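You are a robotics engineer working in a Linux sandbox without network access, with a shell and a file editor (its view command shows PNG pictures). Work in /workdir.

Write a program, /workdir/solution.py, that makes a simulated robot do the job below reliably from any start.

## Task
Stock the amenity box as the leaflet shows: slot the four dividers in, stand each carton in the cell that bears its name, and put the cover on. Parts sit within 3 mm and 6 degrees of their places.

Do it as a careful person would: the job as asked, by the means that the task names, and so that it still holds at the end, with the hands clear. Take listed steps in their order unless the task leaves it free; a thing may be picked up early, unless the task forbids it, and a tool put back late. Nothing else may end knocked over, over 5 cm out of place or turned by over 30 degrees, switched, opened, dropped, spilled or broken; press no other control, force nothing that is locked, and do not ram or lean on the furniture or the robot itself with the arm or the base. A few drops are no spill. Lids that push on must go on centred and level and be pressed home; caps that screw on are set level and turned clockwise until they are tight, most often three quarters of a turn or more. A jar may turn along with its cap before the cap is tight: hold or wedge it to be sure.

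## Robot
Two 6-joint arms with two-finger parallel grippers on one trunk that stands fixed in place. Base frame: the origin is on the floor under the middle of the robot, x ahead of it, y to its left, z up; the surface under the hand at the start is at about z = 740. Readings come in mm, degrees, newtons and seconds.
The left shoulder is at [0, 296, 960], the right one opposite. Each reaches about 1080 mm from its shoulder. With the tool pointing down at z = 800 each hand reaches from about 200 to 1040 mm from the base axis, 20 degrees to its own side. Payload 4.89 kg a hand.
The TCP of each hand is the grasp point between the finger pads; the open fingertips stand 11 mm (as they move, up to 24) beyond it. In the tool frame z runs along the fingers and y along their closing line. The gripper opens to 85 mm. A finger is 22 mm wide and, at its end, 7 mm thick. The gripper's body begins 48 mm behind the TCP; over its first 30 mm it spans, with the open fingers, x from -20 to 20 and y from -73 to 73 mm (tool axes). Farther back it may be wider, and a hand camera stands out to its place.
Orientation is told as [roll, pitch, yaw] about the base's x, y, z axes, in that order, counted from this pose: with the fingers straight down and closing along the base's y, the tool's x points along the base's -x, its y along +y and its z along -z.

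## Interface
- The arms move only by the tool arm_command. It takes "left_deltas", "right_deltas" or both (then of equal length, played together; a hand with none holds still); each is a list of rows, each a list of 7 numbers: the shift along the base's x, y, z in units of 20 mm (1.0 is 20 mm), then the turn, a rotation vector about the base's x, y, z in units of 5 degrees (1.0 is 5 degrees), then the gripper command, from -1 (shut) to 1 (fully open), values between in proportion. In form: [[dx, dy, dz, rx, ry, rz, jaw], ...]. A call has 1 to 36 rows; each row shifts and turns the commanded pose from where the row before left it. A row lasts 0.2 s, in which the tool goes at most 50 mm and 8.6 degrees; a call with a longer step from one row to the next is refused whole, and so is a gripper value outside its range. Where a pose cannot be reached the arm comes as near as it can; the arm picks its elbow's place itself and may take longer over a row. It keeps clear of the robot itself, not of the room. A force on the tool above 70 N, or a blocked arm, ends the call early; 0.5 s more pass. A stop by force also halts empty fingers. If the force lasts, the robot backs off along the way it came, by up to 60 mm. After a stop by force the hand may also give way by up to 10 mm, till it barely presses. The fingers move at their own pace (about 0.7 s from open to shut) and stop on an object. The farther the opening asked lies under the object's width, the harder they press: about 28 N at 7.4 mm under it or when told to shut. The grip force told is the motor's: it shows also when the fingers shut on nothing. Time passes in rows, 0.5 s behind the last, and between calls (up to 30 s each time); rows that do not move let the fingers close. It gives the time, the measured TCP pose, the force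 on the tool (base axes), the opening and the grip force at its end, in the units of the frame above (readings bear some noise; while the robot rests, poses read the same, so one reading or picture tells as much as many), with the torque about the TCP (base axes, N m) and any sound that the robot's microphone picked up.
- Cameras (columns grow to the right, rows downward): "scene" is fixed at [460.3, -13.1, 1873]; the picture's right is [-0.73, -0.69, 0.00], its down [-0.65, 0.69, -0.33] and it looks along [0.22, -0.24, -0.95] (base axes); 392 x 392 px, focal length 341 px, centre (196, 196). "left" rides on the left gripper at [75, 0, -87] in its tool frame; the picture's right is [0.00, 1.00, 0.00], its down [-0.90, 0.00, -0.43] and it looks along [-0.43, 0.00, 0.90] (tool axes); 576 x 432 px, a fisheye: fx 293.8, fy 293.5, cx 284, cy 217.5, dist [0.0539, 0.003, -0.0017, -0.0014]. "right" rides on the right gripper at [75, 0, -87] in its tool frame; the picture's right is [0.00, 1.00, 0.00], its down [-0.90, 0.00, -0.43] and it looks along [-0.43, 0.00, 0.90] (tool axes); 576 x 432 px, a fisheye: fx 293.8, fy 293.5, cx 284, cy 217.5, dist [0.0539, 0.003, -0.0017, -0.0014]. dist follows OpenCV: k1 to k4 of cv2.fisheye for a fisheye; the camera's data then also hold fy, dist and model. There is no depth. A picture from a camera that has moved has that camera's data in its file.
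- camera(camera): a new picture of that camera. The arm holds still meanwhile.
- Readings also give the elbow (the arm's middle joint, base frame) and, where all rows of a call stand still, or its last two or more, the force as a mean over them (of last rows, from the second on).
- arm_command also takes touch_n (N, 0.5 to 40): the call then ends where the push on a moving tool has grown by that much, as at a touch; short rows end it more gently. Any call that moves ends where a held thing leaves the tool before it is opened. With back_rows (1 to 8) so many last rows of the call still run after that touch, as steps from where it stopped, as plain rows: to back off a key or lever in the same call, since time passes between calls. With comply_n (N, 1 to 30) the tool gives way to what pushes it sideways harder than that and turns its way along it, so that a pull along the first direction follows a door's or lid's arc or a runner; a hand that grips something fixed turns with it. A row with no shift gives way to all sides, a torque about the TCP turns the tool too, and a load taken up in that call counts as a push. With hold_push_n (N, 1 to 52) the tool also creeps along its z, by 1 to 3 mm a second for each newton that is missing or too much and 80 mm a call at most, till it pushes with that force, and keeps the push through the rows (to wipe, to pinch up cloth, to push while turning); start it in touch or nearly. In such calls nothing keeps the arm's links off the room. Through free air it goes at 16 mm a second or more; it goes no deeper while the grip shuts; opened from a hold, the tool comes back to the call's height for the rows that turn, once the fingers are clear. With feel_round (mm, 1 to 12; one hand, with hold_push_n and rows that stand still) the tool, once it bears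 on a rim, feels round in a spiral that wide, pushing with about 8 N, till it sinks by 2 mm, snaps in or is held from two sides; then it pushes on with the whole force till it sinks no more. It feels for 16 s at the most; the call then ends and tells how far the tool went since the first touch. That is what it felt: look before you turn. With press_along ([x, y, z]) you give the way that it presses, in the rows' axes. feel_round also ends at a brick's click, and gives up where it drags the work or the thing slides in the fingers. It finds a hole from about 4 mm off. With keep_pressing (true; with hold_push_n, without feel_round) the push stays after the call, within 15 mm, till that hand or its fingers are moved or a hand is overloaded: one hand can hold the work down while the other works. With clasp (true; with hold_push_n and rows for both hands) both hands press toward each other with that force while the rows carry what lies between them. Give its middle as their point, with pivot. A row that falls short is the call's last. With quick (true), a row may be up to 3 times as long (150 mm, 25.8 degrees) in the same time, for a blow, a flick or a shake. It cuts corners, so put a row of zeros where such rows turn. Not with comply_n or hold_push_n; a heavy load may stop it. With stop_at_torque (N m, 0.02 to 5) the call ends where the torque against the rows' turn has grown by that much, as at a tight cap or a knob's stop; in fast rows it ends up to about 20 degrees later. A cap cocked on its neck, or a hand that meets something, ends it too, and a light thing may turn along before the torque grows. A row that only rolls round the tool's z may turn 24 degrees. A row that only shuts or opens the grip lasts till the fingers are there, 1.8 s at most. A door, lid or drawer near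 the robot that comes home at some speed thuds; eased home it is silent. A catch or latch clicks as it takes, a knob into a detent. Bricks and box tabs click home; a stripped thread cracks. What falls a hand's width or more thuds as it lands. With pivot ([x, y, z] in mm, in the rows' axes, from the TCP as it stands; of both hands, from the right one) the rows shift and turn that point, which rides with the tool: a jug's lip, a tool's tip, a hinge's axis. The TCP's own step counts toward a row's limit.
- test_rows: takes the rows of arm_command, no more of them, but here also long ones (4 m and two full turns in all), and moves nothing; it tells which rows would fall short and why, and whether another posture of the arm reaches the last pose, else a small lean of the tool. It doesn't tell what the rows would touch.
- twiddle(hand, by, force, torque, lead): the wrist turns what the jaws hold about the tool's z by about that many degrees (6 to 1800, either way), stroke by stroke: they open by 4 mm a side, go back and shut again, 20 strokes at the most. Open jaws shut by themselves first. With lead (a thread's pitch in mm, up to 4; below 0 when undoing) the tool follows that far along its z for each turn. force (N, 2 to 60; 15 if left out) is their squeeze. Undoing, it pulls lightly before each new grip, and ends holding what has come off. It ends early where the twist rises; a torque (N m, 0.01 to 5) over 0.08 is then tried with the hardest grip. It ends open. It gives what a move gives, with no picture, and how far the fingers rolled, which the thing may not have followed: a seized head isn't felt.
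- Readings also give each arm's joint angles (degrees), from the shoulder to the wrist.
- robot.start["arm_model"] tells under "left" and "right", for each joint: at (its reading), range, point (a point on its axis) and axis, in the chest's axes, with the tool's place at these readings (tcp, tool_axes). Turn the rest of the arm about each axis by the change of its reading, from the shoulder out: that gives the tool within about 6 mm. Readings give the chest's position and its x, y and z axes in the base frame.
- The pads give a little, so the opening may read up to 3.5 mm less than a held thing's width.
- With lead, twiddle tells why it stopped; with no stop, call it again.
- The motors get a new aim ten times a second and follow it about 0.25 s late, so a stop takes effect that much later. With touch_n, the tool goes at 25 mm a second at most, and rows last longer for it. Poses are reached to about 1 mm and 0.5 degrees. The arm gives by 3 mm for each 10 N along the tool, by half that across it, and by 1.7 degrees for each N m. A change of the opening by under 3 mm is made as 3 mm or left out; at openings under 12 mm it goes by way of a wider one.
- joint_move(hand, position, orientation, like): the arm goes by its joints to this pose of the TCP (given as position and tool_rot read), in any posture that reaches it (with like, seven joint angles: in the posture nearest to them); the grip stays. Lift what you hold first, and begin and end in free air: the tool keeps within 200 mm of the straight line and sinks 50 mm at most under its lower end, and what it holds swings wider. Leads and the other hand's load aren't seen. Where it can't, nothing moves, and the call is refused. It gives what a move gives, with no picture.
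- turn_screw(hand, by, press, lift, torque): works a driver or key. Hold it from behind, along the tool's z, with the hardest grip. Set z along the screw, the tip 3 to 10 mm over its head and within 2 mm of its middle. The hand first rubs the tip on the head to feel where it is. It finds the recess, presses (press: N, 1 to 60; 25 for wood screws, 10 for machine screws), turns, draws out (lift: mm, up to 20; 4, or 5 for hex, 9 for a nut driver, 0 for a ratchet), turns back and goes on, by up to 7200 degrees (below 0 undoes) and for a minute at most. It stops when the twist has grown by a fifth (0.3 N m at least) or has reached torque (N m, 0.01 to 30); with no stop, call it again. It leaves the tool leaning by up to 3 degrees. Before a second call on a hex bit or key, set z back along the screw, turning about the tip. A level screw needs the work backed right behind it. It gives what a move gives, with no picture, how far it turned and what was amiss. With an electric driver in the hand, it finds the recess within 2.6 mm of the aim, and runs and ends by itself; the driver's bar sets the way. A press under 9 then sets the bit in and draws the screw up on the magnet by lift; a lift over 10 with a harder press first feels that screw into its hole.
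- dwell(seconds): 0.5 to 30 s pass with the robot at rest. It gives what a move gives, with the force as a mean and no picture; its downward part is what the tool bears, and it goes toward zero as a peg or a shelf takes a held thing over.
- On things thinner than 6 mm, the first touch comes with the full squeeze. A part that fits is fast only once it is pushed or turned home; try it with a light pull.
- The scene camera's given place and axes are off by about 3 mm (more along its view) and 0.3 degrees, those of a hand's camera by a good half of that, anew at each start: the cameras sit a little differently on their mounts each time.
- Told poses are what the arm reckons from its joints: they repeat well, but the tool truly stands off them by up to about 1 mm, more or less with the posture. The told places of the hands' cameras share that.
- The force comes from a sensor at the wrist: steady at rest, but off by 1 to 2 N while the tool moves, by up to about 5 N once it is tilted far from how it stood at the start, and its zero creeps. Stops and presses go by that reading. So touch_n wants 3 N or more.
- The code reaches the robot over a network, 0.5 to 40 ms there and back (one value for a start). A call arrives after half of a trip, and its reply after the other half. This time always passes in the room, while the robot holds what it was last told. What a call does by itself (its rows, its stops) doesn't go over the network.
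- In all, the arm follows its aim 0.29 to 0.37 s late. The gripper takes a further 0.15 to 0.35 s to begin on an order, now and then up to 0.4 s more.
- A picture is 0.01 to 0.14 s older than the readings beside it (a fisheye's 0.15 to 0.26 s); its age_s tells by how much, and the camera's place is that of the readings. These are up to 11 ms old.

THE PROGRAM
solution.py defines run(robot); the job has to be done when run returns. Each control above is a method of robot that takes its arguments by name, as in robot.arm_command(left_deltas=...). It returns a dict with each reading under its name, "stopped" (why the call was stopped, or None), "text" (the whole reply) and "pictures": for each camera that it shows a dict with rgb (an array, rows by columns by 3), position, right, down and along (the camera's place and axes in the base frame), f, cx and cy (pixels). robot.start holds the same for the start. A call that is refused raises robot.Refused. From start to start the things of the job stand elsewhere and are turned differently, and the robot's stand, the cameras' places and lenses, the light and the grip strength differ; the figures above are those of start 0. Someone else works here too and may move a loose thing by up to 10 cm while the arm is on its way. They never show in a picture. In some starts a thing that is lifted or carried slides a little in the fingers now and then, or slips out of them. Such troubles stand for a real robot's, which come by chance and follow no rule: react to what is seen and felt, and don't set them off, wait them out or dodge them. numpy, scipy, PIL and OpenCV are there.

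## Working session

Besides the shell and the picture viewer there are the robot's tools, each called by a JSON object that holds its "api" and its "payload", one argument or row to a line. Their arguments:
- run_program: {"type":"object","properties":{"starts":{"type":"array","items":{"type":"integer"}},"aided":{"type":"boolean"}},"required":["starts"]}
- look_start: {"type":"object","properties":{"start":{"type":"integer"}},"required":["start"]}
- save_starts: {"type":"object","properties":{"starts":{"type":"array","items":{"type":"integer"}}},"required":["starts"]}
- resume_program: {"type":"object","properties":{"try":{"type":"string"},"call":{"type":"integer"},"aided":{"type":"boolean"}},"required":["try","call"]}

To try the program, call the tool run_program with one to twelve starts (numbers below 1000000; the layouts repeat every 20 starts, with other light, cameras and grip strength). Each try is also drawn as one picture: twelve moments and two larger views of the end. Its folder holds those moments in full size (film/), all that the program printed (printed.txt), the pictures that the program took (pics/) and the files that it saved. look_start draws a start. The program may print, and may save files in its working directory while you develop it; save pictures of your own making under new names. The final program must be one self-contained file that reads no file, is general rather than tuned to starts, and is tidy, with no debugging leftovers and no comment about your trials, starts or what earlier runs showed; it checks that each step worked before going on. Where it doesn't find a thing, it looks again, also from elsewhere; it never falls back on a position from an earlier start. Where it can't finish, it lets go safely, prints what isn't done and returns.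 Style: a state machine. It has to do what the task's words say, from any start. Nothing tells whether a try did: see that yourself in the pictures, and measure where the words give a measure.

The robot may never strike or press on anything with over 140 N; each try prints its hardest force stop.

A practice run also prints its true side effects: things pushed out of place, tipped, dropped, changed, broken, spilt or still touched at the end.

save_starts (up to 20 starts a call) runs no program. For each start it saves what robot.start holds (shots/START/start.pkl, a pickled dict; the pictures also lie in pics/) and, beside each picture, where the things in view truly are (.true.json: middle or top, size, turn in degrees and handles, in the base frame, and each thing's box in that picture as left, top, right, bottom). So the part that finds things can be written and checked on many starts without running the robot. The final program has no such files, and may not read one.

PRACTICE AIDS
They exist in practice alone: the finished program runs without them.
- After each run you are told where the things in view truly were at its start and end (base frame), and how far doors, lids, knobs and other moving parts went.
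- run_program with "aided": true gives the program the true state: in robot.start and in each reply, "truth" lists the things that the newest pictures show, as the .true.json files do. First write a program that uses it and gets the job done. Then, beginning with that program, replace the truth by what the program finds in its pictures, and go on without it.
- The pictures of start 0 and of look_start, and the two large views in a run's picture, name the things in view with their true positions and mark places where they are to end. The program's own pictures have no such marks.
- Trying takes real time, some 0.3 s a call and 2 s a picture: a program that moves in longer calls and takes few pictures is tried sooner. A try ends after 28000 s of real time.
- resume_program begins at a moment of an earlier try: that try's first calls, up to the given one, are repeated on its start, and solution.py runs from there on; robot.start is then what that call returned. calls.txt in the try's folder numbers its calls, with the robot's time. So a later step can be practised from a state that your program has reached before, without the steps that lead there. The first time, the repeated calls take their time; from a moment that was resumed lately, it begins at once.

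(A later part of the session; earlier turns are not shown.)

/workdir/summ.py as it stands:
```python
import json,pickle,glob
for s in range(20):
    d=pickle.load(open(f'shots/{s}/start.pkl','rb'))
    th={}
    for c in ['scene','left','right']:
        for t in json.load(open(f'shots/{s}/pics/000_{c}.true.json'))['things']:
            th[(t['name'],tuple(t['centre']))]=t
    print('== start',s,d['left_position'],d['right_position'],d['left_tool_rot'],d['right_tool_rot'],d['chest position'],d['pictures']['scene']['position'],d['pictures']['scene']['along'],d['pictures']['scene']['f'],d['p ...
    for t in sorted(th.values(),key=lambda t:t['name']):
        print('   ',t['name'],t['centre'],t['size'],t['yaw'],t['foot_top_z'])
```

```bash
cd /workdir; python3 summ.py | tail -n +201
```

```text
    shoe sponge carton [568.0, -519.0, 757.0] [55.0, 22.0, 34.0] -5.0 [740.0, 774.0]
    short divider [681.0, 279.0, 756.0] [113.0, 5.0, 22.0] -10.0 [745.0, 767.0]
    short divider [673.0, 237.0, 756.0] [113.0, 5.0, 22.0] -10.0 [745.0, 767.0]
    shower cap carton [515.0, -284.0, 757.0] [55.0, 22.0, 34.0] -65.0 [740.0, 774.0]
== start 12 [545.5, 128.4, 1073.3] [575.2, -311.8, 989.7] [0.0, 0.0, 0.0] [0.0, 0.0, 0.0] [0.1, -0.1, 960.0] [  100.2 -1136.1  2113.9] [ 0.363   0.5817 -0.7279] 538.5 (392, 392, 3) 293.8 (432, 576, 3)
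    amenity box [773.0, -7.0, 755.0] [335.0, 137.0, 30.0] -89.0 [740.0, 769.0]
    bamboo cover [597.0, -2.0, 771.0] [335.0, 137.0, 62.0] -88.0 [740.0, 802.0]
    comb carton [844.0, -331.0, 757.0] [160.0, 22.0, 34.0] -100.0 [740.0, 774.0]
    cotton buds carton [893.0, -143.0, 757.0] [55.0, 22.0, 34.0] 114.0 [740.0, 774.0]
    dental kit carton [732.0, -291.0, 757.0] [160.0, 22.0, 34.0] -89.0 [740.0, 774.0]
    dental kit carton [1018.0, -324.0, 757.0] [160.0, 22.0, 34.0] -114.0 [740.0, 774.0]
    divider stand [760.0, 325.0, 746.0] [160.0, 90.0, 13.0] -83.0 [740.0, 753.0]
    ear plugs carton [919.0, -287.0, 757.0] [55.0, 22.0, 34.0] 89.0 [740.0, 774.0]
    hand cream carton [597.0, -277.0, 757.0] [55.0, 22.0, 34.0] -158.0 [740.0, 774.0]
    long divider [752.0, 387.0, 756.0] [311.0, 5.0, 22.0] 7.0 [745.0, 767.0]
    long divider [758.0, 346.0, 756.0] [311.0, 5.0, 22.0] 7.0 [745.0, 767.0]
    sewing kit carton [776.0, -462.0, 757.0] [55.0, 22.0, 34.0] -19.0 [740.0, 774.0]
    shoe sponge carton [648.0, -376.0, 757.0] [55.0, 22.0, 34.0] -75.0 [740.0, 774.0]
    short divider [763.0, 304.0, 756.0] [113.0, 5.0, 22.0] 7.0 [745.0, 767.0]
    short divider [768.0, 262.0, 756.0] [113.0, 5.0, 22.0] 7.0 [745.0, 767.0]
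    shower cap carton [647.0, -521.0, 757.0] [55.0, 22.0, 34.0] -34.0 [740.0, 774.0]
== start 13 [630.3, 125.2, 1047.3] [573.8, -377.0, 1084.9] [0.0, 0.0, 0.0] [-0.2, 0.0, 0.1] [-0.1, -0.0, 959.9] [ 386.3 -100.3 1894.2] [ 0.1476  0.0047 -0.989 ] 389.9 (392, 392, 3) 293.8 (432, 576, 3)
    amenity box [706.0, -47.0, 755.0] [335.0, 137.0, 30.0] -92.0 [740.0, 769.0]
    bamboo cover [503.0, -22.0, 771.0] [335.0, 137.0, 62.0] -93.0 [740.0, 802.0]
    comb carton [751.0, -389.0, 757.0] [160.0, 22.0, 34.0] -67.0 [740.0, 774.0]
    cotton buds carton [427.0, -289.0, 757.0] [55.0, 22.0, 34.0] -52.0 [740.0, 774.0]
    dental kit carton [612.0, -344.0, 757.0] [160.0, 22.0, 34.0] -87.0 [740.0, 774.0]
    dental kit carton [892.0, -328.0, 757.0] [160.0, 22.0, 34.0] -28.0 [740.0, 774.0]
    divider stand [730.0, 237.0, 746.0] [160.0, 90.0, 13.0] -92.0 [740.0, 753.0]
    ear plugs carton [612.0, -515.0, 757.0] [55.0, 22.0, 34.0] -2.0 [740.0, 774.0]
    hand cream carton [477.0, -368.0, 757.0] [55.0, 22.0, 34.0] -146.0 [740.0, 774.0]
    long divider [732.0, 300.0, 756.0] [311.0, 5.0, 22.0] -2.0 [745.0, 767.0]
    long divider [731.0, 258.0, 756.0] [311.0, 5.0, 22.0] -2.0 [745.0, 767.0]
    sewing kit carton [496.0, -240.0, 757.0] [55.0, 22.0, 34.0] 173.0 [740.0, 774.0]
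    shoe sponge carton [841.0, -201.0, 757.0] [55.0, 22.0, 34.0] 66.0 [740.0, 774.0]
    short divider [729.0, 216.0, 756.0] [113.0, 5.0, 22.0] -2.0 [745.0, 767.0]
    short divider [728.0, 174.0, 756.0] [113.0, 5.0, 22.0] -2.0 [745.0, 767.0]
    shower cap carton [545.0, -489.0, 757.0] [55.0, 22.0, 34.0] -109.0 [740.0, 774.0]
== start 14 [569.9, 299.7, 998.9] [677.3, -206.9, 987.4] [0.0, -0.1, 0.0] [0.0, 0.0, 0.0] [-0.1, -0.0, 960.1] [ 100.   621.5 1993.7] [ 0.3855 -0.3835 -0.8392] 518.1 (392, 392, 3) 293.8 (432, 576, 3)
    amenity box [709.0, 85.0, 755.0] [335.0, 137.0, 30.0] 105.0 [740.0, 769.0]
    bamboo cover [491.0, 149.0, 771.0] [335.0, 137.0, 62.0] -88.0 [740.0, 802.0]
    comb carton [696.0, -210.0, 757.0] [160.0, 22.0, 34.0] -92.0 [740.0, 774.0]
    cotton buds carton [752.0, -203.0, 757.0] [55.0, 22.0, 34.0] 82.0 [740.0, 774.0]
    dental kit carton [603.0, -209.0, 757.0] [160.0, 22.0, 34.0] -68.0 [740.0, 774.0]
    dental kit carton [885.0, -188.0, 757.0] [160.0, 22.0, 34.0] -126.0 [740.0, 774.0]
    divider stand [646.0, 431.0, 746.0] [160.0, 90.0, 13.0] -101.0 [740.0, 753.0]
    ear plugs carton [462.0, -149.0, 757.0] [55.0, 22.0, 34.0] -43.0 [740.0, 774.0]
    hand cream carton [537.0, -433.0, 757.0] [55.0, 22.0, 34.0] 98.0 [740.0, 774.0]
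    long divider [658.0, 493.0, 756.0] [311.0, 5.0, 22.0] -11.0 [745.0, 767.0]
    long divider [650.0, 452.0, 756.0] [311.0, 5.0, 22.0] -11.0 [745.0, 767.0]
    sewing kit carton [678.0, -421.0, 757.0] [55.0, 22.0, 34.0] -99.0 [740.0, 774.0]
    shoe sponge carton [484.0, -341.0, 757.0] [55.0, 22.0, 34.0] 9.0 [740.0, 774.0]
    short divider [641.0, 410.0, 756.0] [113.0, 5.0, 22.0] -11.0 [745.0, 767.0]
    short divider [633.0, 369.0, 756.0] [113.0, 5.0, 22.0] -11.0 [745.0, 767.0]
    shower cap carton [772.0, -338.0, 757.0] [55.0, 22.0, 34.0] 171.0 [740.0, 774.0]
== start 15 [580.0, 231.0, 1047.5] [619.2, -262.1, 1079.2] [0.0, 0.0, 0.0] [0.0, 0.0, 0.0] [0.0, -0.1, 959.8] [ 349.4  -84.6 1831.2] [ 0.1951  0.0582 -0.9791] 383.5 (392, 392, 3) 293.8 (432, 576, 3)
    amenity box [645.0, 15.0, 755.0] [335.0, 137.0, 30.0] -89.0 [740.0, 769.0]
    bamboo cover [466.0, 33.0, 771.0] [335.0, 137.0, 62.0] -94.0 [740.0, 802.0]
    comb carton [637.0, -300.0, 757.0] [160.0, 22.0, 34.0] -98.0 [740.0, 774.0]
    cotton buds carton [545.0, -311.0, 757.0] [55.0, 22.0, 34.0] 153.0 [740.0, 774.0]
    dental kit carton [879.0, -293.0, 757.0] [160.0, 22.0, 34.0] 136.0 [740.0, 774.0]
    dental kit carton [749.0, -320.0, 757.0] [160.0, 22.0, 34.0] -109.0 [740.0, 774.0]
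    divider stand [693.0, 293.0, 746.0] [160.0, 90.0, 13.0] -80.0 [740.0, 753.0]
    ear plugs carton [779.0, -93.0, 757.0] [55.0, 22.0, 34.0] -69.0 [740.0, 774.0]
    hand cream carton [395.0, -432.0, 757.0] [55.0, 22.0, 34.0] 123.0 [740.0, 774.0]
    long divider [682.0, 355.0, 756.0] [311.0, 5.0, 22.0] 10.0 [745.0, 767.0]
    long divider [689.0, 314.0, 756.0] [311.0, 5.0, 22.0] 10.0 [745.0, 767.0]
    sewing kit carton [410.0, -281.0, 757.0] [55.0, 22.0, 34.0] -57.0 [740.0, 774.0]
    shoe sponge carton [485.0, -198.0, 757.0] [55.0, 22.0, 34.0] -149.0 [740.0, 774.0]
    short divider [697.0, 272.0, 756.0] [113.0, 5.0, 22.0] 10.0 [745.0, 767.0]
    short divider [704.0, 231.0, 756.0] [113.0, 5.0, 22.0] 10.0 [745.0, 767.0]
    shower cap carton [527.0, -459.0, 757.0] [55.0, 22.0, 34.0] 176.0 [740.0, 774.0]
== start 16 [563.5, 215.5, 1074.3] [678.6, -356.3, 1012.9] [0.0, -0.1, 0.0] [-0.1, -0.1, 0.1] [0.1, 0.0, 960.0] [ 469.  -182.  1853.7] [ 0.1796  0.1592 -0.9708] 359.8 (392, 392, 3) 293.8 (432, 576, 3)
    amenity box [763.0, 80.0, 755.0] [335.0, 137.0, 30.0] -77.0 [740.0, 769.0]
    bamboo cover [560.0, 102.0, 771.0] [335.0, 137.0, 62.0] -86.0 [740.0, 802.0]
    comb carton [755.0, -227.0, 757.0] [160.0, 22.0, 34.0] -88.0 [740.0, 774.0]
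    cotton buds carton [668.0, -332.0, 757.0] [55.0, 22.0, 34.0] 50.0 [740.0, 774.0]
    dental kit carton [598.0, -280.0, 757.0] [160.0, 22.0, 34.0] 90.0 [740.0, 774.0]
    dental kit carton [909.0, -220.0, 757.0] [160.0, 22.0, 34.0] 126.0 [740.0, 774.0]
    divider stand [725.0, 435.0, 746.0] [160.0, 90.0, 13.0] -81.0 [740.0, 753.0]
    ear plugs carton [516.0, -376.0, 757.0] [55.0, 22.0, 34.0] -6.0 [740.0, 774.0]
    hand cream carton [529.0, -221.0, 757.0] [55.0, 22.0, 34.0] 165.0 [740.0, 774.0]
    long divider [715.0, 497.0, 756.0] [311.0, 5.0, 22.0] 9.0 [745.0, 767.0]
    long divider [722.0, 455.0, 756.0] [311.0, 5.0, 22.0] 9.0 [745.0, 767.0]
    sewing kit carton [588.0, -420.0, 757.0] [55.0, 22.0, 34.0] -98.0 [740.0, 774.0]
    shoe sponge carton [548.0, -124.0, 757.0] [55.0, 22.0, 34.0] -61.0 [740.0, 774.0]
    short divider [728.0, 414.0, 756.0] [113.0, 5.0, 22.0] 9.0 [745.0, 767.0]
    short divider [734.0, 372.0, 756.0] [113.0, 5.0, 22.0] 9.0 [745.0, 767.0]
    shower cap carton [685.0, -146.0, 757.0] [55.0, 22.0, 34.0] -112.0 [740.0, 774.0]
== start 17 [644.3, 56.1, 990.5] [588.5, -535.2, 1041.7] [0.0, 0.0, 0.0] [0.0, 0.0, -0.1] [-0.1, -0.1, 960.0] [ 363.8 -221.7 1874.6] [ 0.1219  0.0707 -0.99  ] 351.7 (392, 392, 3) 293.8 (432, 576, 3)
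    amenity box [729.0, -40.0, 755.0] [335.0, 137.0, 30.0] -93.0 [740.0, 769.0]
    bamboo cover [550.0, -21.0, 771.0] [335.0, 137.0, 62.0] -85.0 [740.0, 802.0]
    comb carton [711.0, -349.0, 757.0] [160.0, 22.0, 34.0] -90.0 [740.0, 774.0]
    cotton buds carton [487.0, -426.0, 757.0] [55.0, 22.0, 34.0] -58.0 [740.0, 774.0]
    dental kit carton [654.0, -321.0, 757.0] [160.0, 22.0, 34.0] 94.0 [740.0, 774.0]
    dental kit carton [776.0, -385.0, 757.0] [160.0, 22.0, 34.0] 109.0 [740.0, 774.0]
    divider stand [647.0, 273.0, 746.0] [160.0, 90.0, 13.0] -71.0 [740.0, 753.0]
    ear plugs carton [637.0, -453.0, 757.0] [55.0, 22.0, 34.0] 65.0 [740.0, 774.0]
    hand cream carton [567.0, -486.0, 757.0] [55.0, 22.0, 34.0] -2.0 [740.0, 774.0]
    long divider [626.0, 332.0, 756.0] [311.0, 5.0, 22.0] 19.0 [745.0, 767.0]
    long divider [640.0, 292.0, 756.0] [311.0, 5.0, 22.0] 19.0 [745.0, 767.0]
    sewing kit carton [584.0, -388.0, 757.0] [55.0, 22.0, 34.0] 10.0 [740.0, 774.0]
    shoe sponge carton [687.0, -559.0, 757.0] [55.0, 22.0, 34.0] -8.0 [740.0, 774.0]
    short divider [654.0, 253.0, 756.0] [113.0, 5.0, 22.0] 19.0 [745.0, 767.0]
    short divider [668.0, 213.0, 756.0] [113.0, 5.0, 22.0] 19.0 [745.0, 767.0]
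    shower cap carton [490.0, -248.0, 757.0] [55.0, 22.0, 34.0] -31.0 [740.0, 774.0]
== start 18 [555.6, 72.6, 1076.4] [594.9, -441.7, 1081.1] [0.1, 0.0, 0.0] [0.0, 0.0, 0.0] [-0.1, 0.1, 960.0] [ 421.9  145.8 1830.3] [ 0.2236 -0.3469 -0.9109] 342.9 (392, 392, 3) 293.8 (432, 576, 3)
    amenity box [769.0, -112.0, 755.0] [335.0, 137.0, 30.0] -89.0 [740.0, 769.0]
    bamboo cover [597.0, -91.0, 771.0] [335.0, 137.0, 62.0] -92.0 [740.0, 802.0]
    comb carton [793.0, -427.0, 757.0] [160.0, 22.0, 34.0] -87.0 [740.0, 774.0]
    cotton buds carton [543.0, -446.0, 757.0] [55.0, 22.0, 34.0] -122.0 [740.0, 774.0]
    dental kit carton [710.0, -412.0, 757.0] [160.0, 22.0, 34.0] -120.0 [740.0, 774.0]
    dental kit carton [907.0, -472.0, 757.0] [160.0, 22.0, 34.0] 41.0 [740.0, 774.0]
    divider stand [740.0, 217.0, 746.0] [160.0, 90.0, 13.0] -108.0 [740.0, 753.0]
    ear plugs carton [901.0, -113.0, 757.0] [55.0, 22.0, 34.0] 28.0 [740.0, 774.0]
    hand cream carton [635.0, -622.0, 757.0] [55.0, 22.0, 34.0] 132.0 [740.0, 774.0]
    long divider [760.0, 277.0, 756.0] [311.0, 5.0, 22.0] -18.0 [745.0, 767.0]
    long divider [747.0, 237.0, 756.0] [311.0, 5.0, 22.0] -18.0 [745.0, 767.0]
    sewing kit carton [587.0, -536.0, 757.0] [55.0, 22.0, 34.0] -164.0 [740.0, 774.0]
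    shoe sponge carton [780.0, -592.0, 757.0] [55.0, 22.0, 34.0] -56.0 [740.0, 774.0]
    short divider [734.0, 197.0, 756.0] [113.0, 5.0, 22.0] -18.0 [745.0, 767.0]
    short divider [721.0, 158.0, 756.0] [113.0, 5.0, 22.0] -18.0 [745.0, 767.0]
    shower cap carton [607.0, -383.0, 757.0] [55.0, 22.0, 34.0] -107.0 [740.0, 774.0]
== start 19 [650.7, 54.2, 998.8] [562.2, -482.0, 1061.7] [0.0, -0.1, -0.1] [0.0, -0.1, -0.1] [-0.0, 0.0, 960.2] [ 426.4   18.6 1914.4] [ 0.2573 -0.11   -0.96  ] 338.7 (392, 392, 3) 293.8 (432, 576, 3)
    amenity box [763.0, -58.0, 755.0] [335.0, 137.0, 30.0] -96.0 [740.0, 769.0]
    bamboo cover [565.0, -52.0, 771.0] [335.0, 137.0, 62.0] -94.0 [740.0, 802.0]
    comb carton [747.0, -388.0, 757.0] [160.0, 22.0, 34.0] -85.0 [740.0, 774.0]
    cotton buds carton [510.0, -355.0, 757.0] [55.0, 22.0, 34.0] -20.0 [740.0, 774.0]
    dental kit carton [593.0, -349.0, 757.0] [160.0, 22.0, 34.0] -99.0 [740.0, 774.0]
    dental kit carton [848.0, -400.0, 757.0] [160.0, 22.0, 34.0] -90.0 [740.0, 774.0]
    divider stand [791.0, 300.0, 746.0] [160.0, 90.0, 13.0] -65.0 [740.0, 753.0]
    ear plugs carton [493.0, -492.0, 757.0] [55.0, 22.0, 34.0] 112.0 [740.0, 774.0]
    hand cream carton [843.0, -278.0, 757.0] [55.0, 22.0, 34.0] 26.0 [740.0, 774.0]
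    long divider [764.0, 357.0, 756.0] [311.0, 5.0, 22.0] 25.0 [745.0, 767.0]
    long divider [782.0, 319.0, 756.0] [311.0, 5.0, 22.0] 25.0 [745.0, 767.0]
    sewing kit carton [657.0, -446.0, 757.0] [55.0, 22.0, 34.0] -77.0 [740.0, 774.0]
    shoe sponge carton [698.0, -596.0, 757.0] [55.0, 22.0, 34.0] 13.0 [740.0, 774.0]
    short divider [800.0, 280.0, 756.0] [113.0, 5.0, 22.0] 25.0 [745.0, 767.0]
    short divider [817.0, 242.0, 756.0] [113.0, 5.0, 22.0] 25.0 [745.0, 767.0]
    shower cap carton [753.0, -508.0, 757.0] [55.0, 22.0, 34.0] 13.0 [740.0, 774.0]
```

```bash
cd /workdir; mkdir -p v; cat > mont.py <<'E'
import sys,cv2,numpy as np
def mont(files,out,cols,scale=1.0,label=True):
    ims=[]
    for f in files:
        im=cv2.imread(f) if isinstance(f,str) else f
        im=cv2.resize(im,None,fx=scale,fy=scale,interpolation=cv2.INTER_CUBIC if scale>1 else cv2.INTER_AREA)
        if label and isinstance(f,str): cv2.putText(im,f[-34:],(3,12),0,0.4,(0,255,255),1)
        ims.append(im)
    h=max(i.shape[0] for i in ims);w=max(i.shape[1] for i in ims)
    rows=(len(ims)+cols-1)//cols
    M=np.zeros((rows*h,cols*w,3),np.uint8)
    for k,i in enumerate(ims): M[k//cols*h:k//cols*h+i.shape[0],k%cols*w:k%cols*w+i.shape[1]]=i
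    cv2.imwrite(out,M)
if __name__=='__main__':
    mont(sys.argv[4:],sys.argv[1],int(sys.argv[2]),float(sys.argv[3]))
E
python3 mont.py v/a.png 3 1 shots/{0,1,2,3,4,5,6,7,8}/pics/000_left.png; python3 mont.py v/b.png 3 1 shots/{0,1,2,3,4,5,6,7,8}/pics/000_right.png; python3 mont.py v/c.png 5 1 shots/{0..19}/pics/000_scene.png
```

```text
(no output)
```

View /workdir/v/a.png

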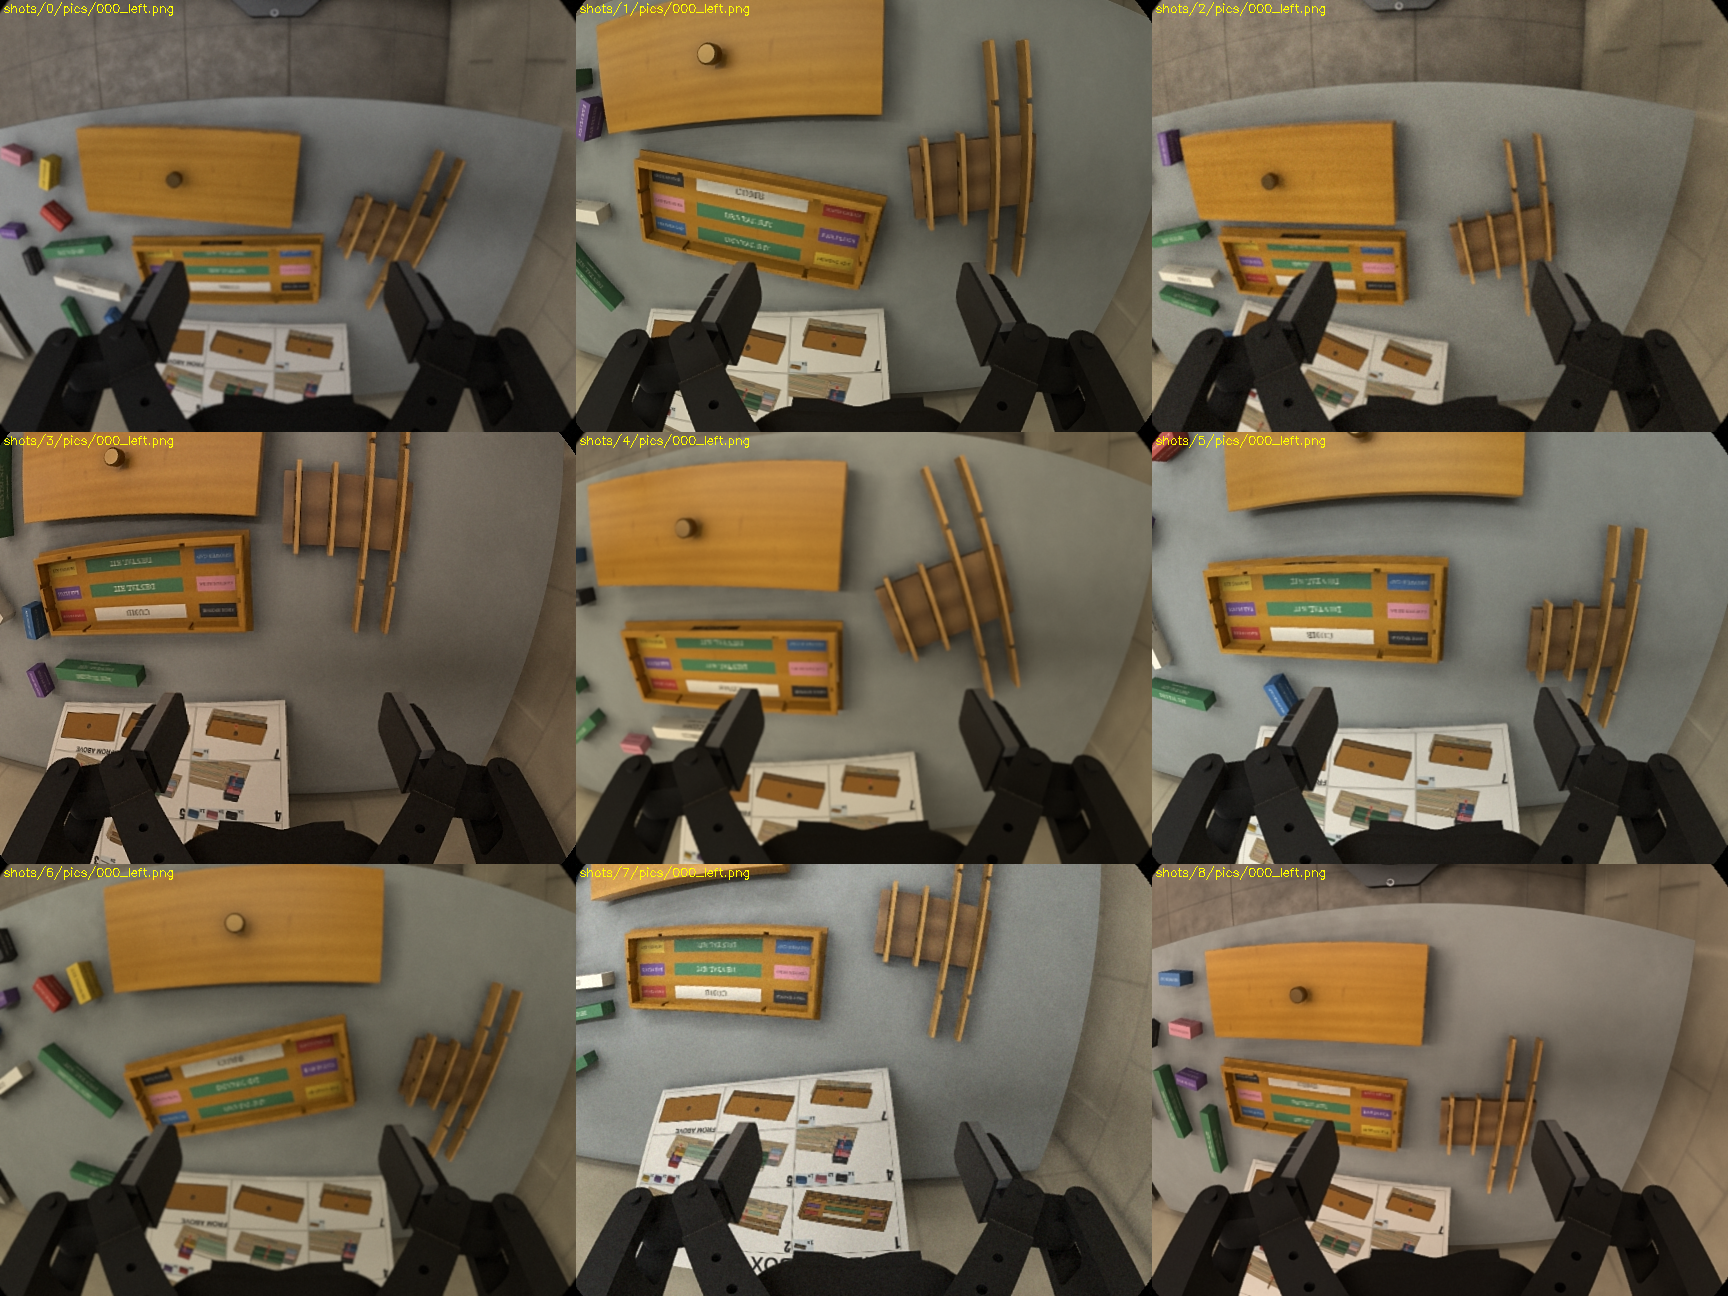

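View /workdir/v/b.png

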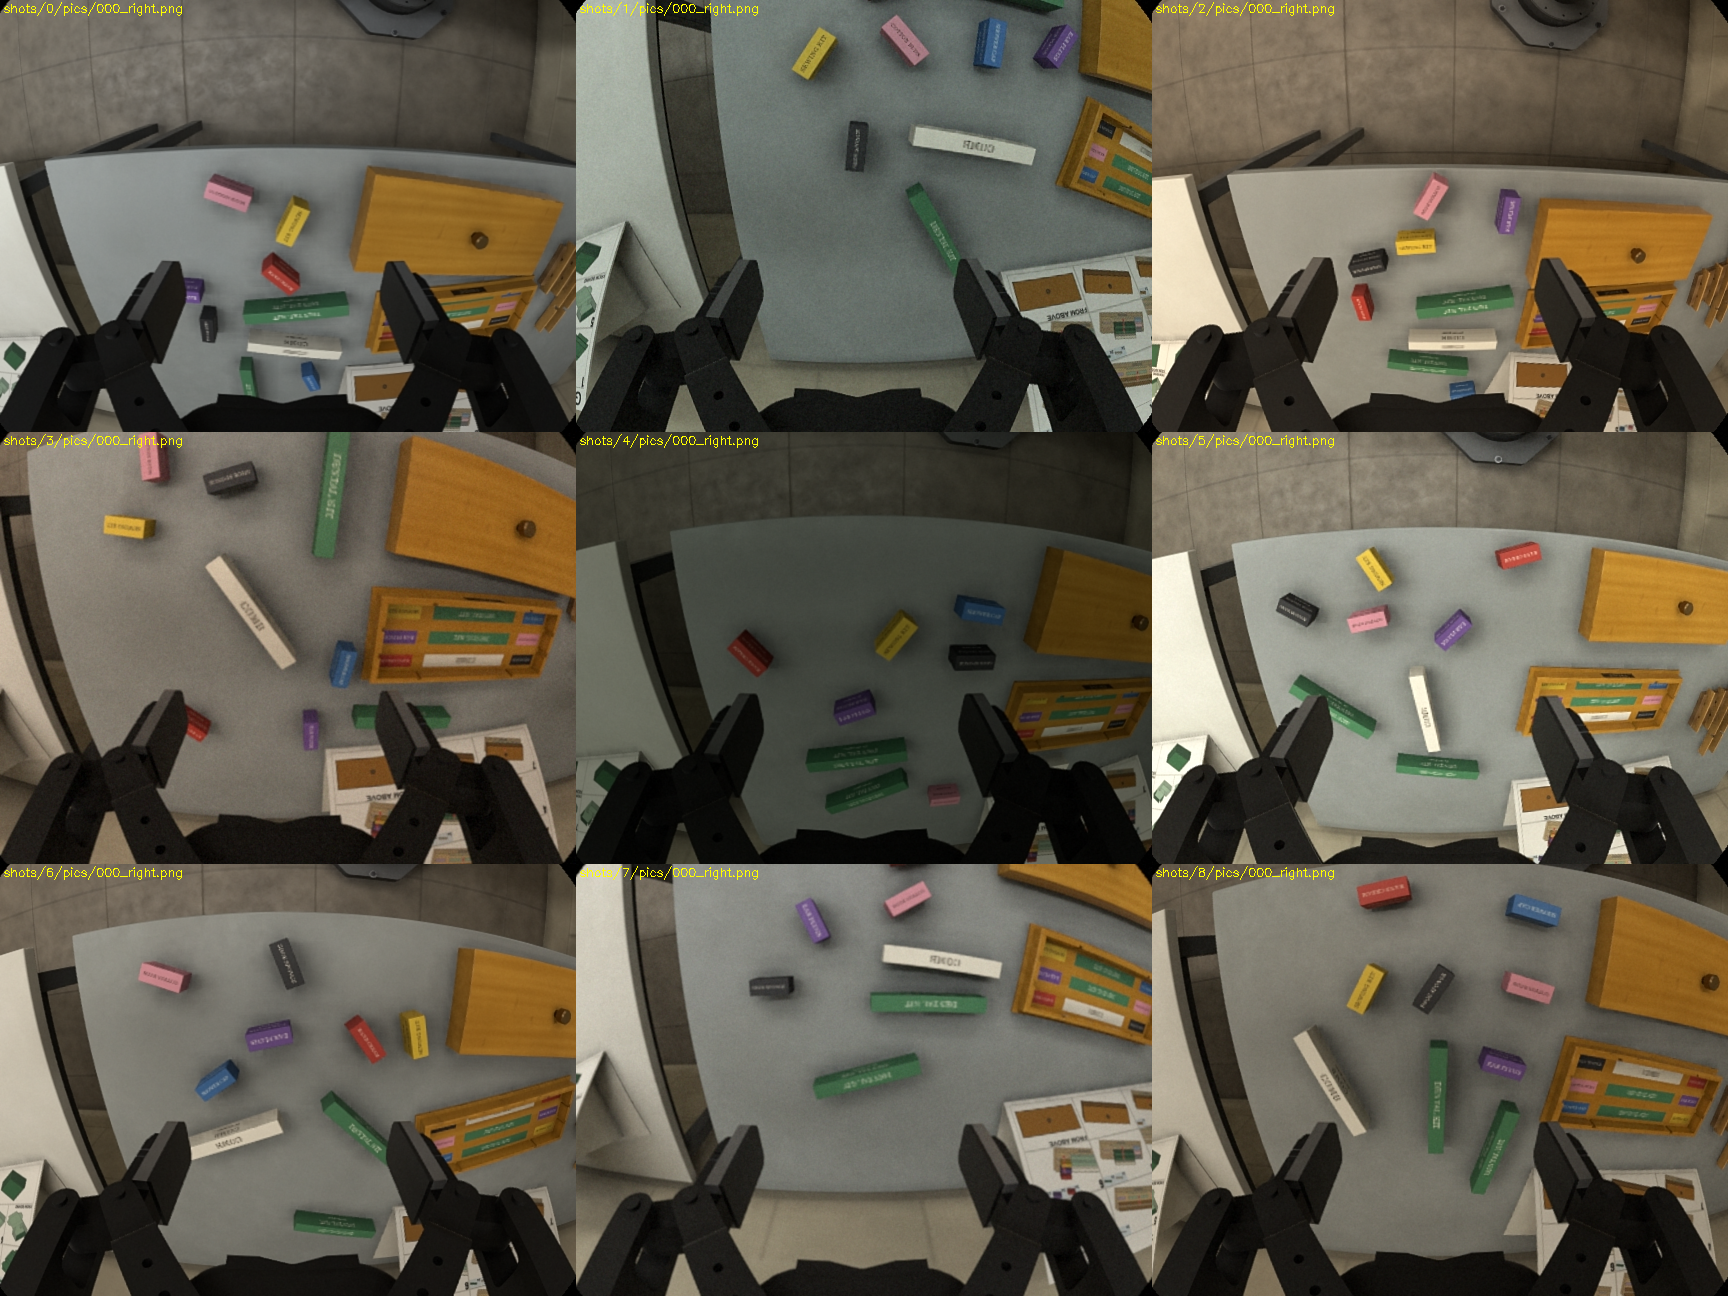

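View /workdir/v/c.png

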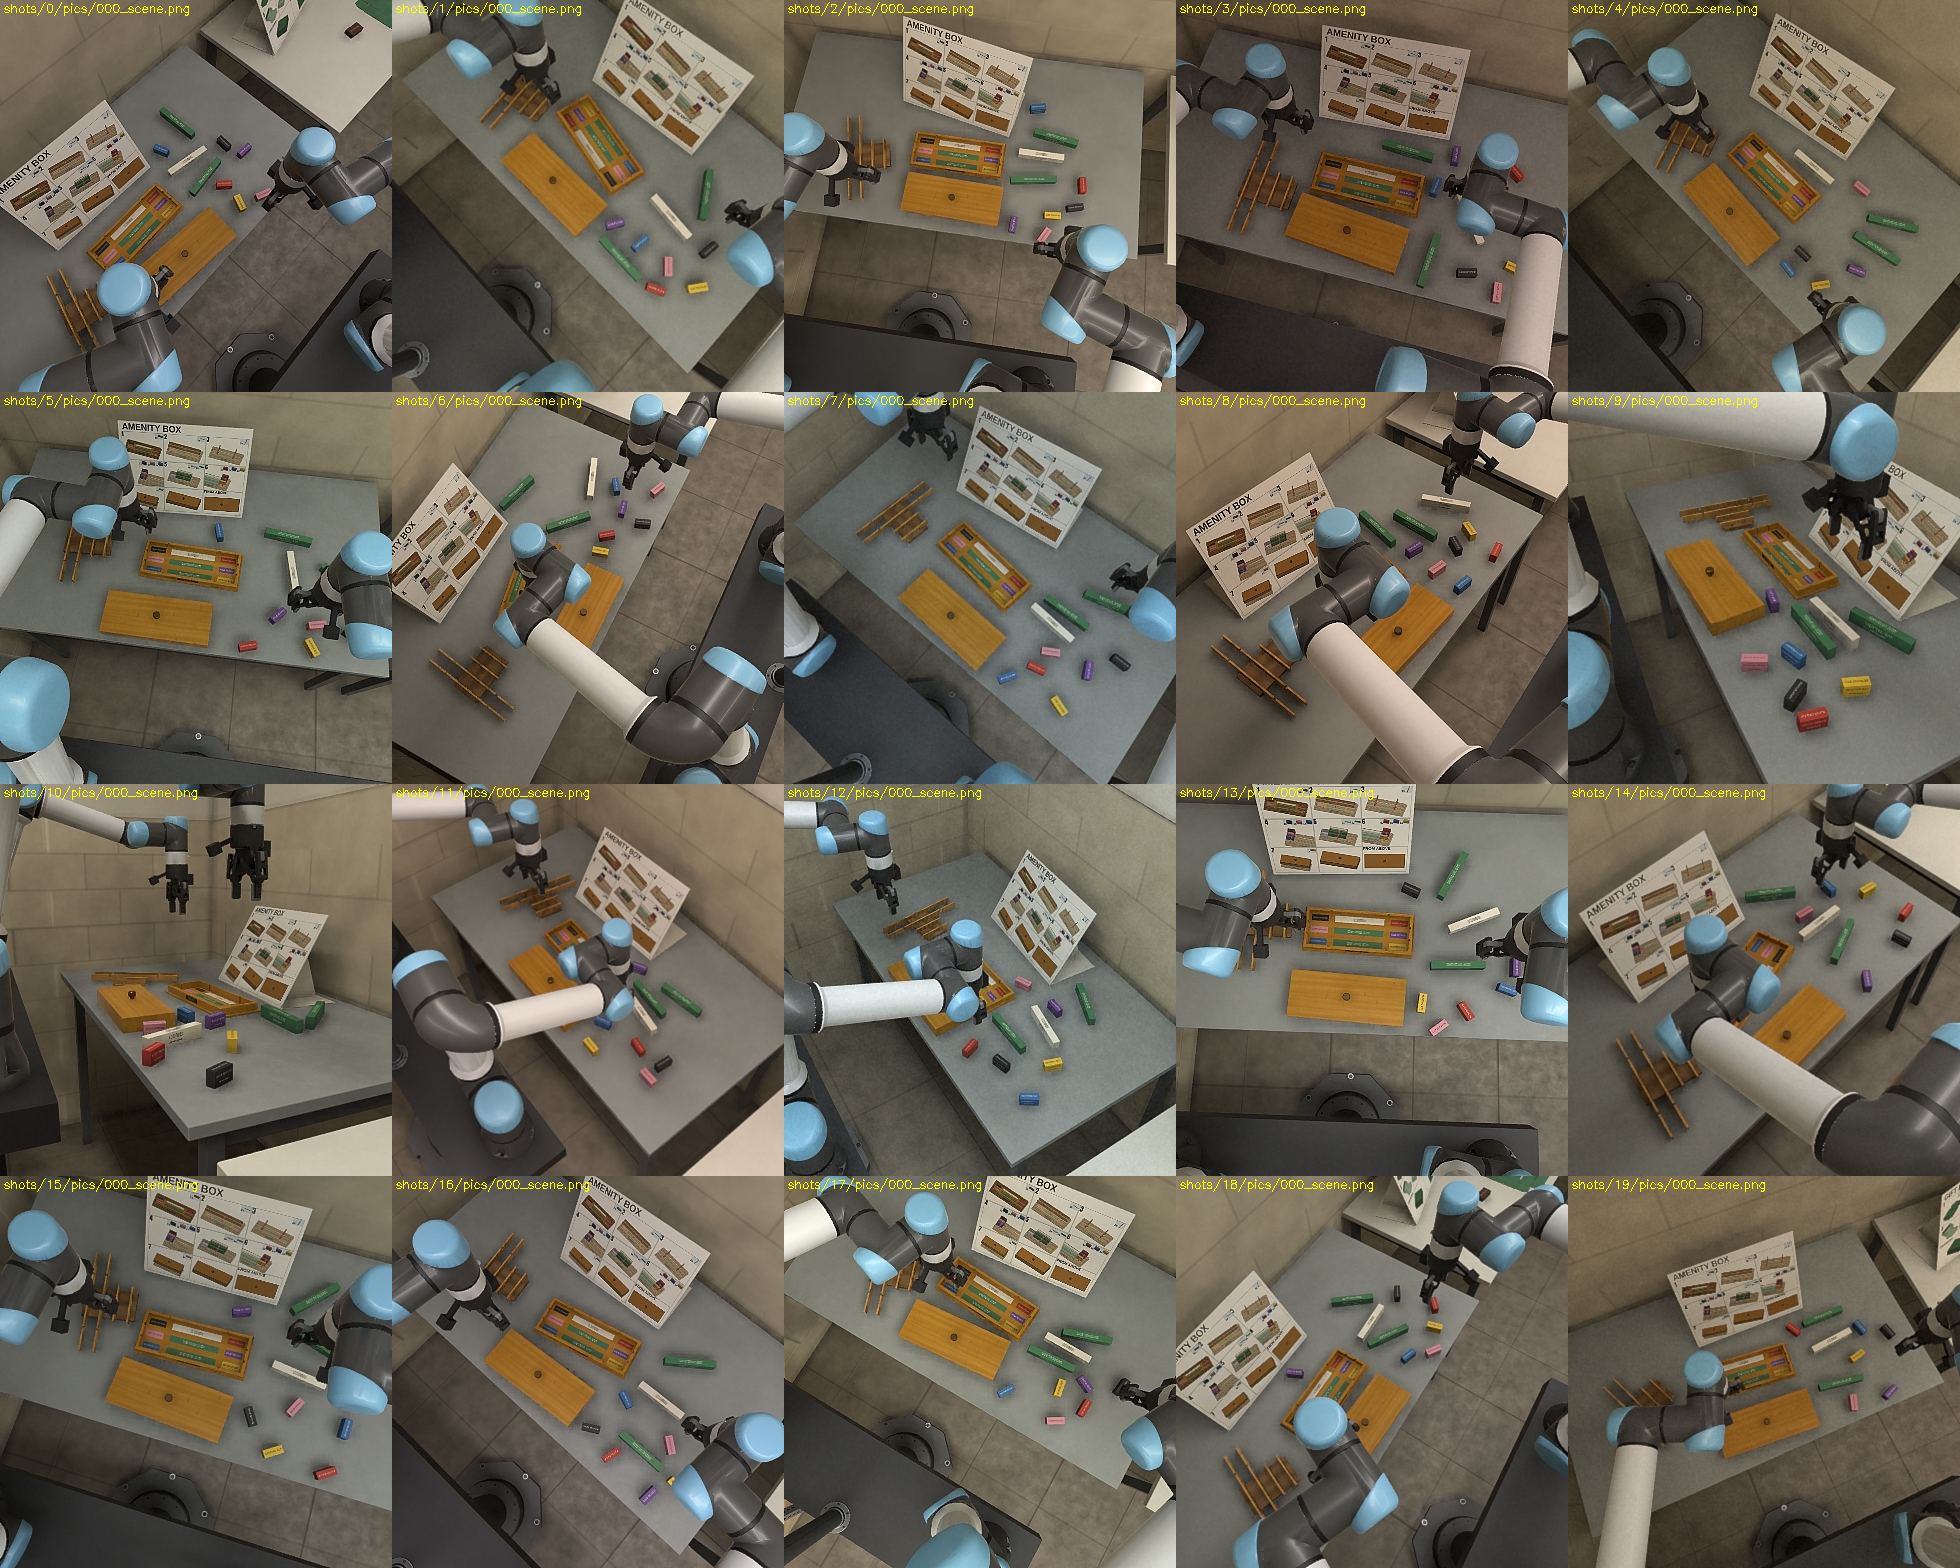

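```bash
cd /workdir; cat > xlib.py <<'E'
import numpy as np, cv2, pickle
from scipy.spatial.transform import Rotation as Rot
R0=np.diag([-1.,1.,-1.])
def rpy(r,p,y): return Rot.from_euler('xyz',[r,p,y],degrees=True)
class Hand:
    def __init__(s,robot,name):
        s.r=robot;s.n=name;s.last=robot.start;s.jaw=1.0
        s.sync(robot.start)
    def sync(s,o):
        s.last=o
        s.p=np.array(o[s.n+'_position'],float);s.R=rpy(*o[s.n+'_tool_rot'])
    def rows(s,p,R,jaw=None,step=40,astep=8,nmin=1):
        if jaw is not None: s.jaw=jaw
        d=np.array(p,float)-s.p; rv=(R*s.R.inv()).as_rotvec(degrees=True)
        n=int(max(nmin,np.ceil(np.linalg.norm(d)/step),np.ceil(np.linalg.norm(rv)/astep)))
        return [list(d/n/20)+list(rv/n/5)+[s.jaw] for _ in range(n)]
    def go(s,p,R=None,jaw=None,step=40,astep=8,nmin=1,**kw):
        R=s.R if R is None else R
        rows=s.rows(p,R,jaw,step,astep,nmin)
        for i in range(0,len(rows),36):
            o=s.r.arm_command(**{s.n+'_deltas':rows[i:i+36]},**kw)
            if o['stopped']: break
        s.sync(o)
        print(s.n,'go',np.round(p,1),np.round(R.as_euler('xyz',degrees=True),1),'->',o[s.n+'_position'],o[s.n+'_tool_rot'],'F',o[s.n+'_wrist_force'],'w',o[s.n+'_width'],o[s.n+'_gripper_force'],'t',o['t'],o['stopped'],list(o.get('pictures',{}).keys()))
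        return o
    def pic(s):
        return s.r.camera(camera=s.n)
E
cat > x1.py <<'E'
def run(robot):
    L=Hand(robot,'left');Rr=Hand(robot,'right')
    print(robot.start.keys())
    o=L.go([600,300,1050],rpy(0,0,0))
    print(o['text']); print(o.keys())
    for p,pi in [([760,-70,1000],-35),([820,-170,980],-35),([820,30,980],-35),([830,-170,900],-35),([830,30,900],-35)]:
        Rr.go(p,rpy(0,pi,0),jaw=1); o=Rr.pic()
    print(o['text']); print(o.keys())
    Rr.go([760,-70,950],rpy(0,0,0))
    for p,r in [([786,-70,880],(0,0,0)),([786,-170,830],(0,0,0)),([786,30,830],(0,0,0)),([800,-70,900],(0,25,0)),([786,-170,830],(0,0,90)),([786,-70,830],(0,0,90)),([786,30,830],(0,0,90)),([603,-120,900],(0,0,0)),([603,-300,830],(0,0,90)),([675,-391,830],(0,0,45))]:
        Rr.go(p,rpy(*r)); Rr.pic()
    Rr.go([500,-400,1000],rpy(0,0,0))
    for p,r in [([711,207,900],(0,0,-15)),([711,207,830],(0,0,-15)),([711,207,830],(0,0,75)),([700,150,800],(0,0,75)),([700,170,820],(0,-35,75)),([700,170,820],(0,-35,-15))]:
        L.go(p,rpy(*r)); L.pic()
E
cat xlib.py x1.py > solution.py
```

```text
(no output)
```

{"api": "run_program", "payload": {
  "starts": [0],
  "aided": true
}}

```text
start 0: the program ran to its end; ended at 51 s after 45 calls; force stops 0; side effects: none; picture: runs/002_start0/film.png
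truly, at the start (base frame, mm): amenity box middle [786.0, -70.0, 755.0], turned -89.0 degrees; long divider middle [727.0, 268.0, 756.0], turned -15.0 degrees; short divider middle [706.0, 187.0, 756.0], turned -15.0 degrees; long divider middle [716.0, 228.0, 756.0], turned -15.0 degrees; short divider middle [695.0, 146.0, 756.0], turned -15.0 degrees; shower cap carton middle [928.0, -334.0, 757.0], turned 20.0 degrees; cotton buds carton middle [552.0, -454.0, 757.0], turned 68.0 degrees; shoe sponge carton middle [782.0, -510.0, 757.0], turned -4.0 degrees; dental kit carton middle [742.0, -368.0, 757.0], turned -83.0 degrees; dental kit carton middle [965.0, -454.0, 757.0], turned -178.0 degrees; comb carton middle [829.0, -368.0, 757.0], turned -99.0 degrees; sewing kit carton middle [591.0, -376.0, 757.0], turned -24.0 degrees; ear plugs carton middle [709.0, -538.0, 757.0], turned -93.0 degrees; hand cream carton middle [675.0, -391.0, 757.0], turned 45.0 degrees; bamboo cover middle [603.0, -120.0, 771.0], turned 85.0 degrees; divider stand middle [711.0, 207.0, 746.0], turned -105.0 degrees
truly, at the end (base frame, mm): amenity box middle [786.0, -70.0, 755.0], turned -89.0 degrees; long divider middle [727.0, 268.0, 756.0], turned -15.0 degrees; short divider middle [706.0, 187.0, 756.0], turned -15.0 degrees; long divider middle [716.0, 228.0, 756.0], turned -15.0 degrees; short divider middle [695.0, 146.0, 756.0], turned -15.0 degrees; shower cap carton middle [928.0, -334.0, 757.0], turned 20.0 degrees; cotton buds carton middle [552.0, -454.0, 757.0], turned 68.0 degrees; shoe sponge carton middle [782.0, -510.0, 757.0], turned -4.0 degrees; dental kit carton middle [742.0, -368.0, 757.0], turned -83.0 degrees; dental kit carton middle [965.0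, -454.0, 757.0], turned -178.0 degrees; comb carton middle [829.0, -368.0, 757.0], turned -99.0 degrees; sewing kit carton middle [591.0, -376.0, 757.0], turned -24.0 degrees; ear plugs carton middle [709.0, -538.0, 757.0], turned -93.0 degrees; hand cream carton middle [675.0, -391.0, 757.0], turned 45.0 degrees; bamboo cover middle [603.0, -120.0, 771.0], turned 85.0 degrees; divider stand middle [711.0, 207.0, 746.0], turned -105.0 degrees
.6, 1.7, -1.3] w 85.2 0.1 t 12.5 None []
right go [830  30 900] [  0. -35.   0.] -> [830.0, 30.1, 900.1] [-0.1, -34.4, 0.0] F [-2.3, 0.1, -1.2] w 85.2 0.0 t 14.2 None []
taken
dict_keys(['stopped', 'text', 'taken', 'truth', 'pictures'])
right go [760 -70 950] [0. 0. 0.] -> [759.8, -69.2, 949.1] [0.0, -0.4, -0.1] F [0.1, 0.1, 0.1] w 85.2 0.1 t 16.7 None []
right go [786 -70 880] [0. 0. 0.] -> [786.3, -69.7, 880.5] [0.1, 0.2, 0.0] F [-0.3, 0.2, 0.1] w 85.2 0.1 t 17.7 None []
right go [ 786 -170  830] [0. 0. 0.] -> [785.9, -170.9, 829.8] [-0.1, -0.1, 0.0] F [0.1, 0.6, 0.3] w 85.2 0.0 t 19.0 None []
right go [786  30 830] [0. 0. 0.] -> [786.0, 30.9, 829.6] [-0.2, -0.1, 0.0] F [0.0, 0.0, -0.2] w 85.2 0.1 t 21.0 None []
right go [800 -70 900] [ 0. 25.  0.] -> [796.2, -53.9, 888.0] [0.4, 20.6, 0.0] F [1.7, 0.1, 1.4] w 85.2 0.1 t 22.7 None []
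right go [ 786 -170  830] [ 0.  0. 90.] -> [785.2, -170.3, 830.2] [-0.2, 0.1, 89.9] F [0.0, 0.5, -0.3] w 85.2 0.1 t 25.8 None []
right go [786 -70 830] [ 0.  0. 90.] -> [786.1, -71.4, 831.6] [-0.1, 0.1, 90.3] F [-0.7, 0.3, -0.1] w 85.2 0.1 t 27.9 None []
right go [786  30 830] [ 0.  0. 90.] -> [785.8, 30.9, 828.9] [0.1, 0.2, 89.7] F [-0.5, 0.2, 0.3] w 85.2 0.1 t 29.2 None []
right go [ 603 -120  900] [0. 0. 0.] -> [603.3, -120.2, 900.3] [0.1, -0.4, 0.2] F [-0.3, 0.6, 0.1] w 85.2 0.1 t 32.2 None []
right go [ 603 -300  830] [ 0.  0. 90.] -> [603.9, -300.4, 829.5] [0.2, -0.2, 89.8] F [-0.4, 0.4, 0.2] w 85.2 0.0 t 35.3 None []
right go [ 675 -391  830] [ 0.  0. 45.] -> [675.1, -391.4, 829.5] [0.0, 0.2, 45.2] F [-0.2, 0.3, -0.4] w 85.2 0.2 t 37.3 None []
right go [ 500 -400 1000] [0. 0. 0.] -> [500.1, -399.9, 1000.5] [-0.3, -0.2, -0.2] F [-0.3, 0.3, -0.4] w 85.2 0.1 t 39.4 None []
left go [711 207 900] [  0.   0. -15.] -> [711.6, 206.1, 900.4] [0.0, -0.1, -15.0] F [-0.5, -0.3, 0.1] w 85.2 0.1 t 41.2 None []
left go [711 207 830] [  0.   0. -15.] -> [710.6, 207.9, 829.8] [0.3, 0.1, -15.0] F [0.4, -0.1, 0.4] w 85.2 0.0 t 42.3 None []
left go [711 207 830] [ 0.  0. 75.] -> [710.7, 206.4, 829.9] [0.1, -0.1, 75.2] F [-0.1, 0.3, 0.3] w 85.2 0.1 t 45.4 None []
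left go [700 150 800] [ 0.  0. 75.] -> [699.5, 149.7, 799.6] [-0.2, 0.1, 74.7] F [-0.1, 0.1, 0.0] w 85.2 0.2 t 46.4 None []
left go [700 170 820] [  0. -35.  75.] -> [700.2, 170.0, 821.2] [-0.1, -35.2, 75.1] F [-0.6, 0.3, 0.0] w 85.2 0.0 t 48.1 None []
left go [700 170 820] [ -0. -35. -15.] -> [700.3, 170.6, 819.8] [0.1, -34.7, -15.0] F [-0.9, 0.1, -0.2] w 85.2 0.1 t 51.3 None []
```

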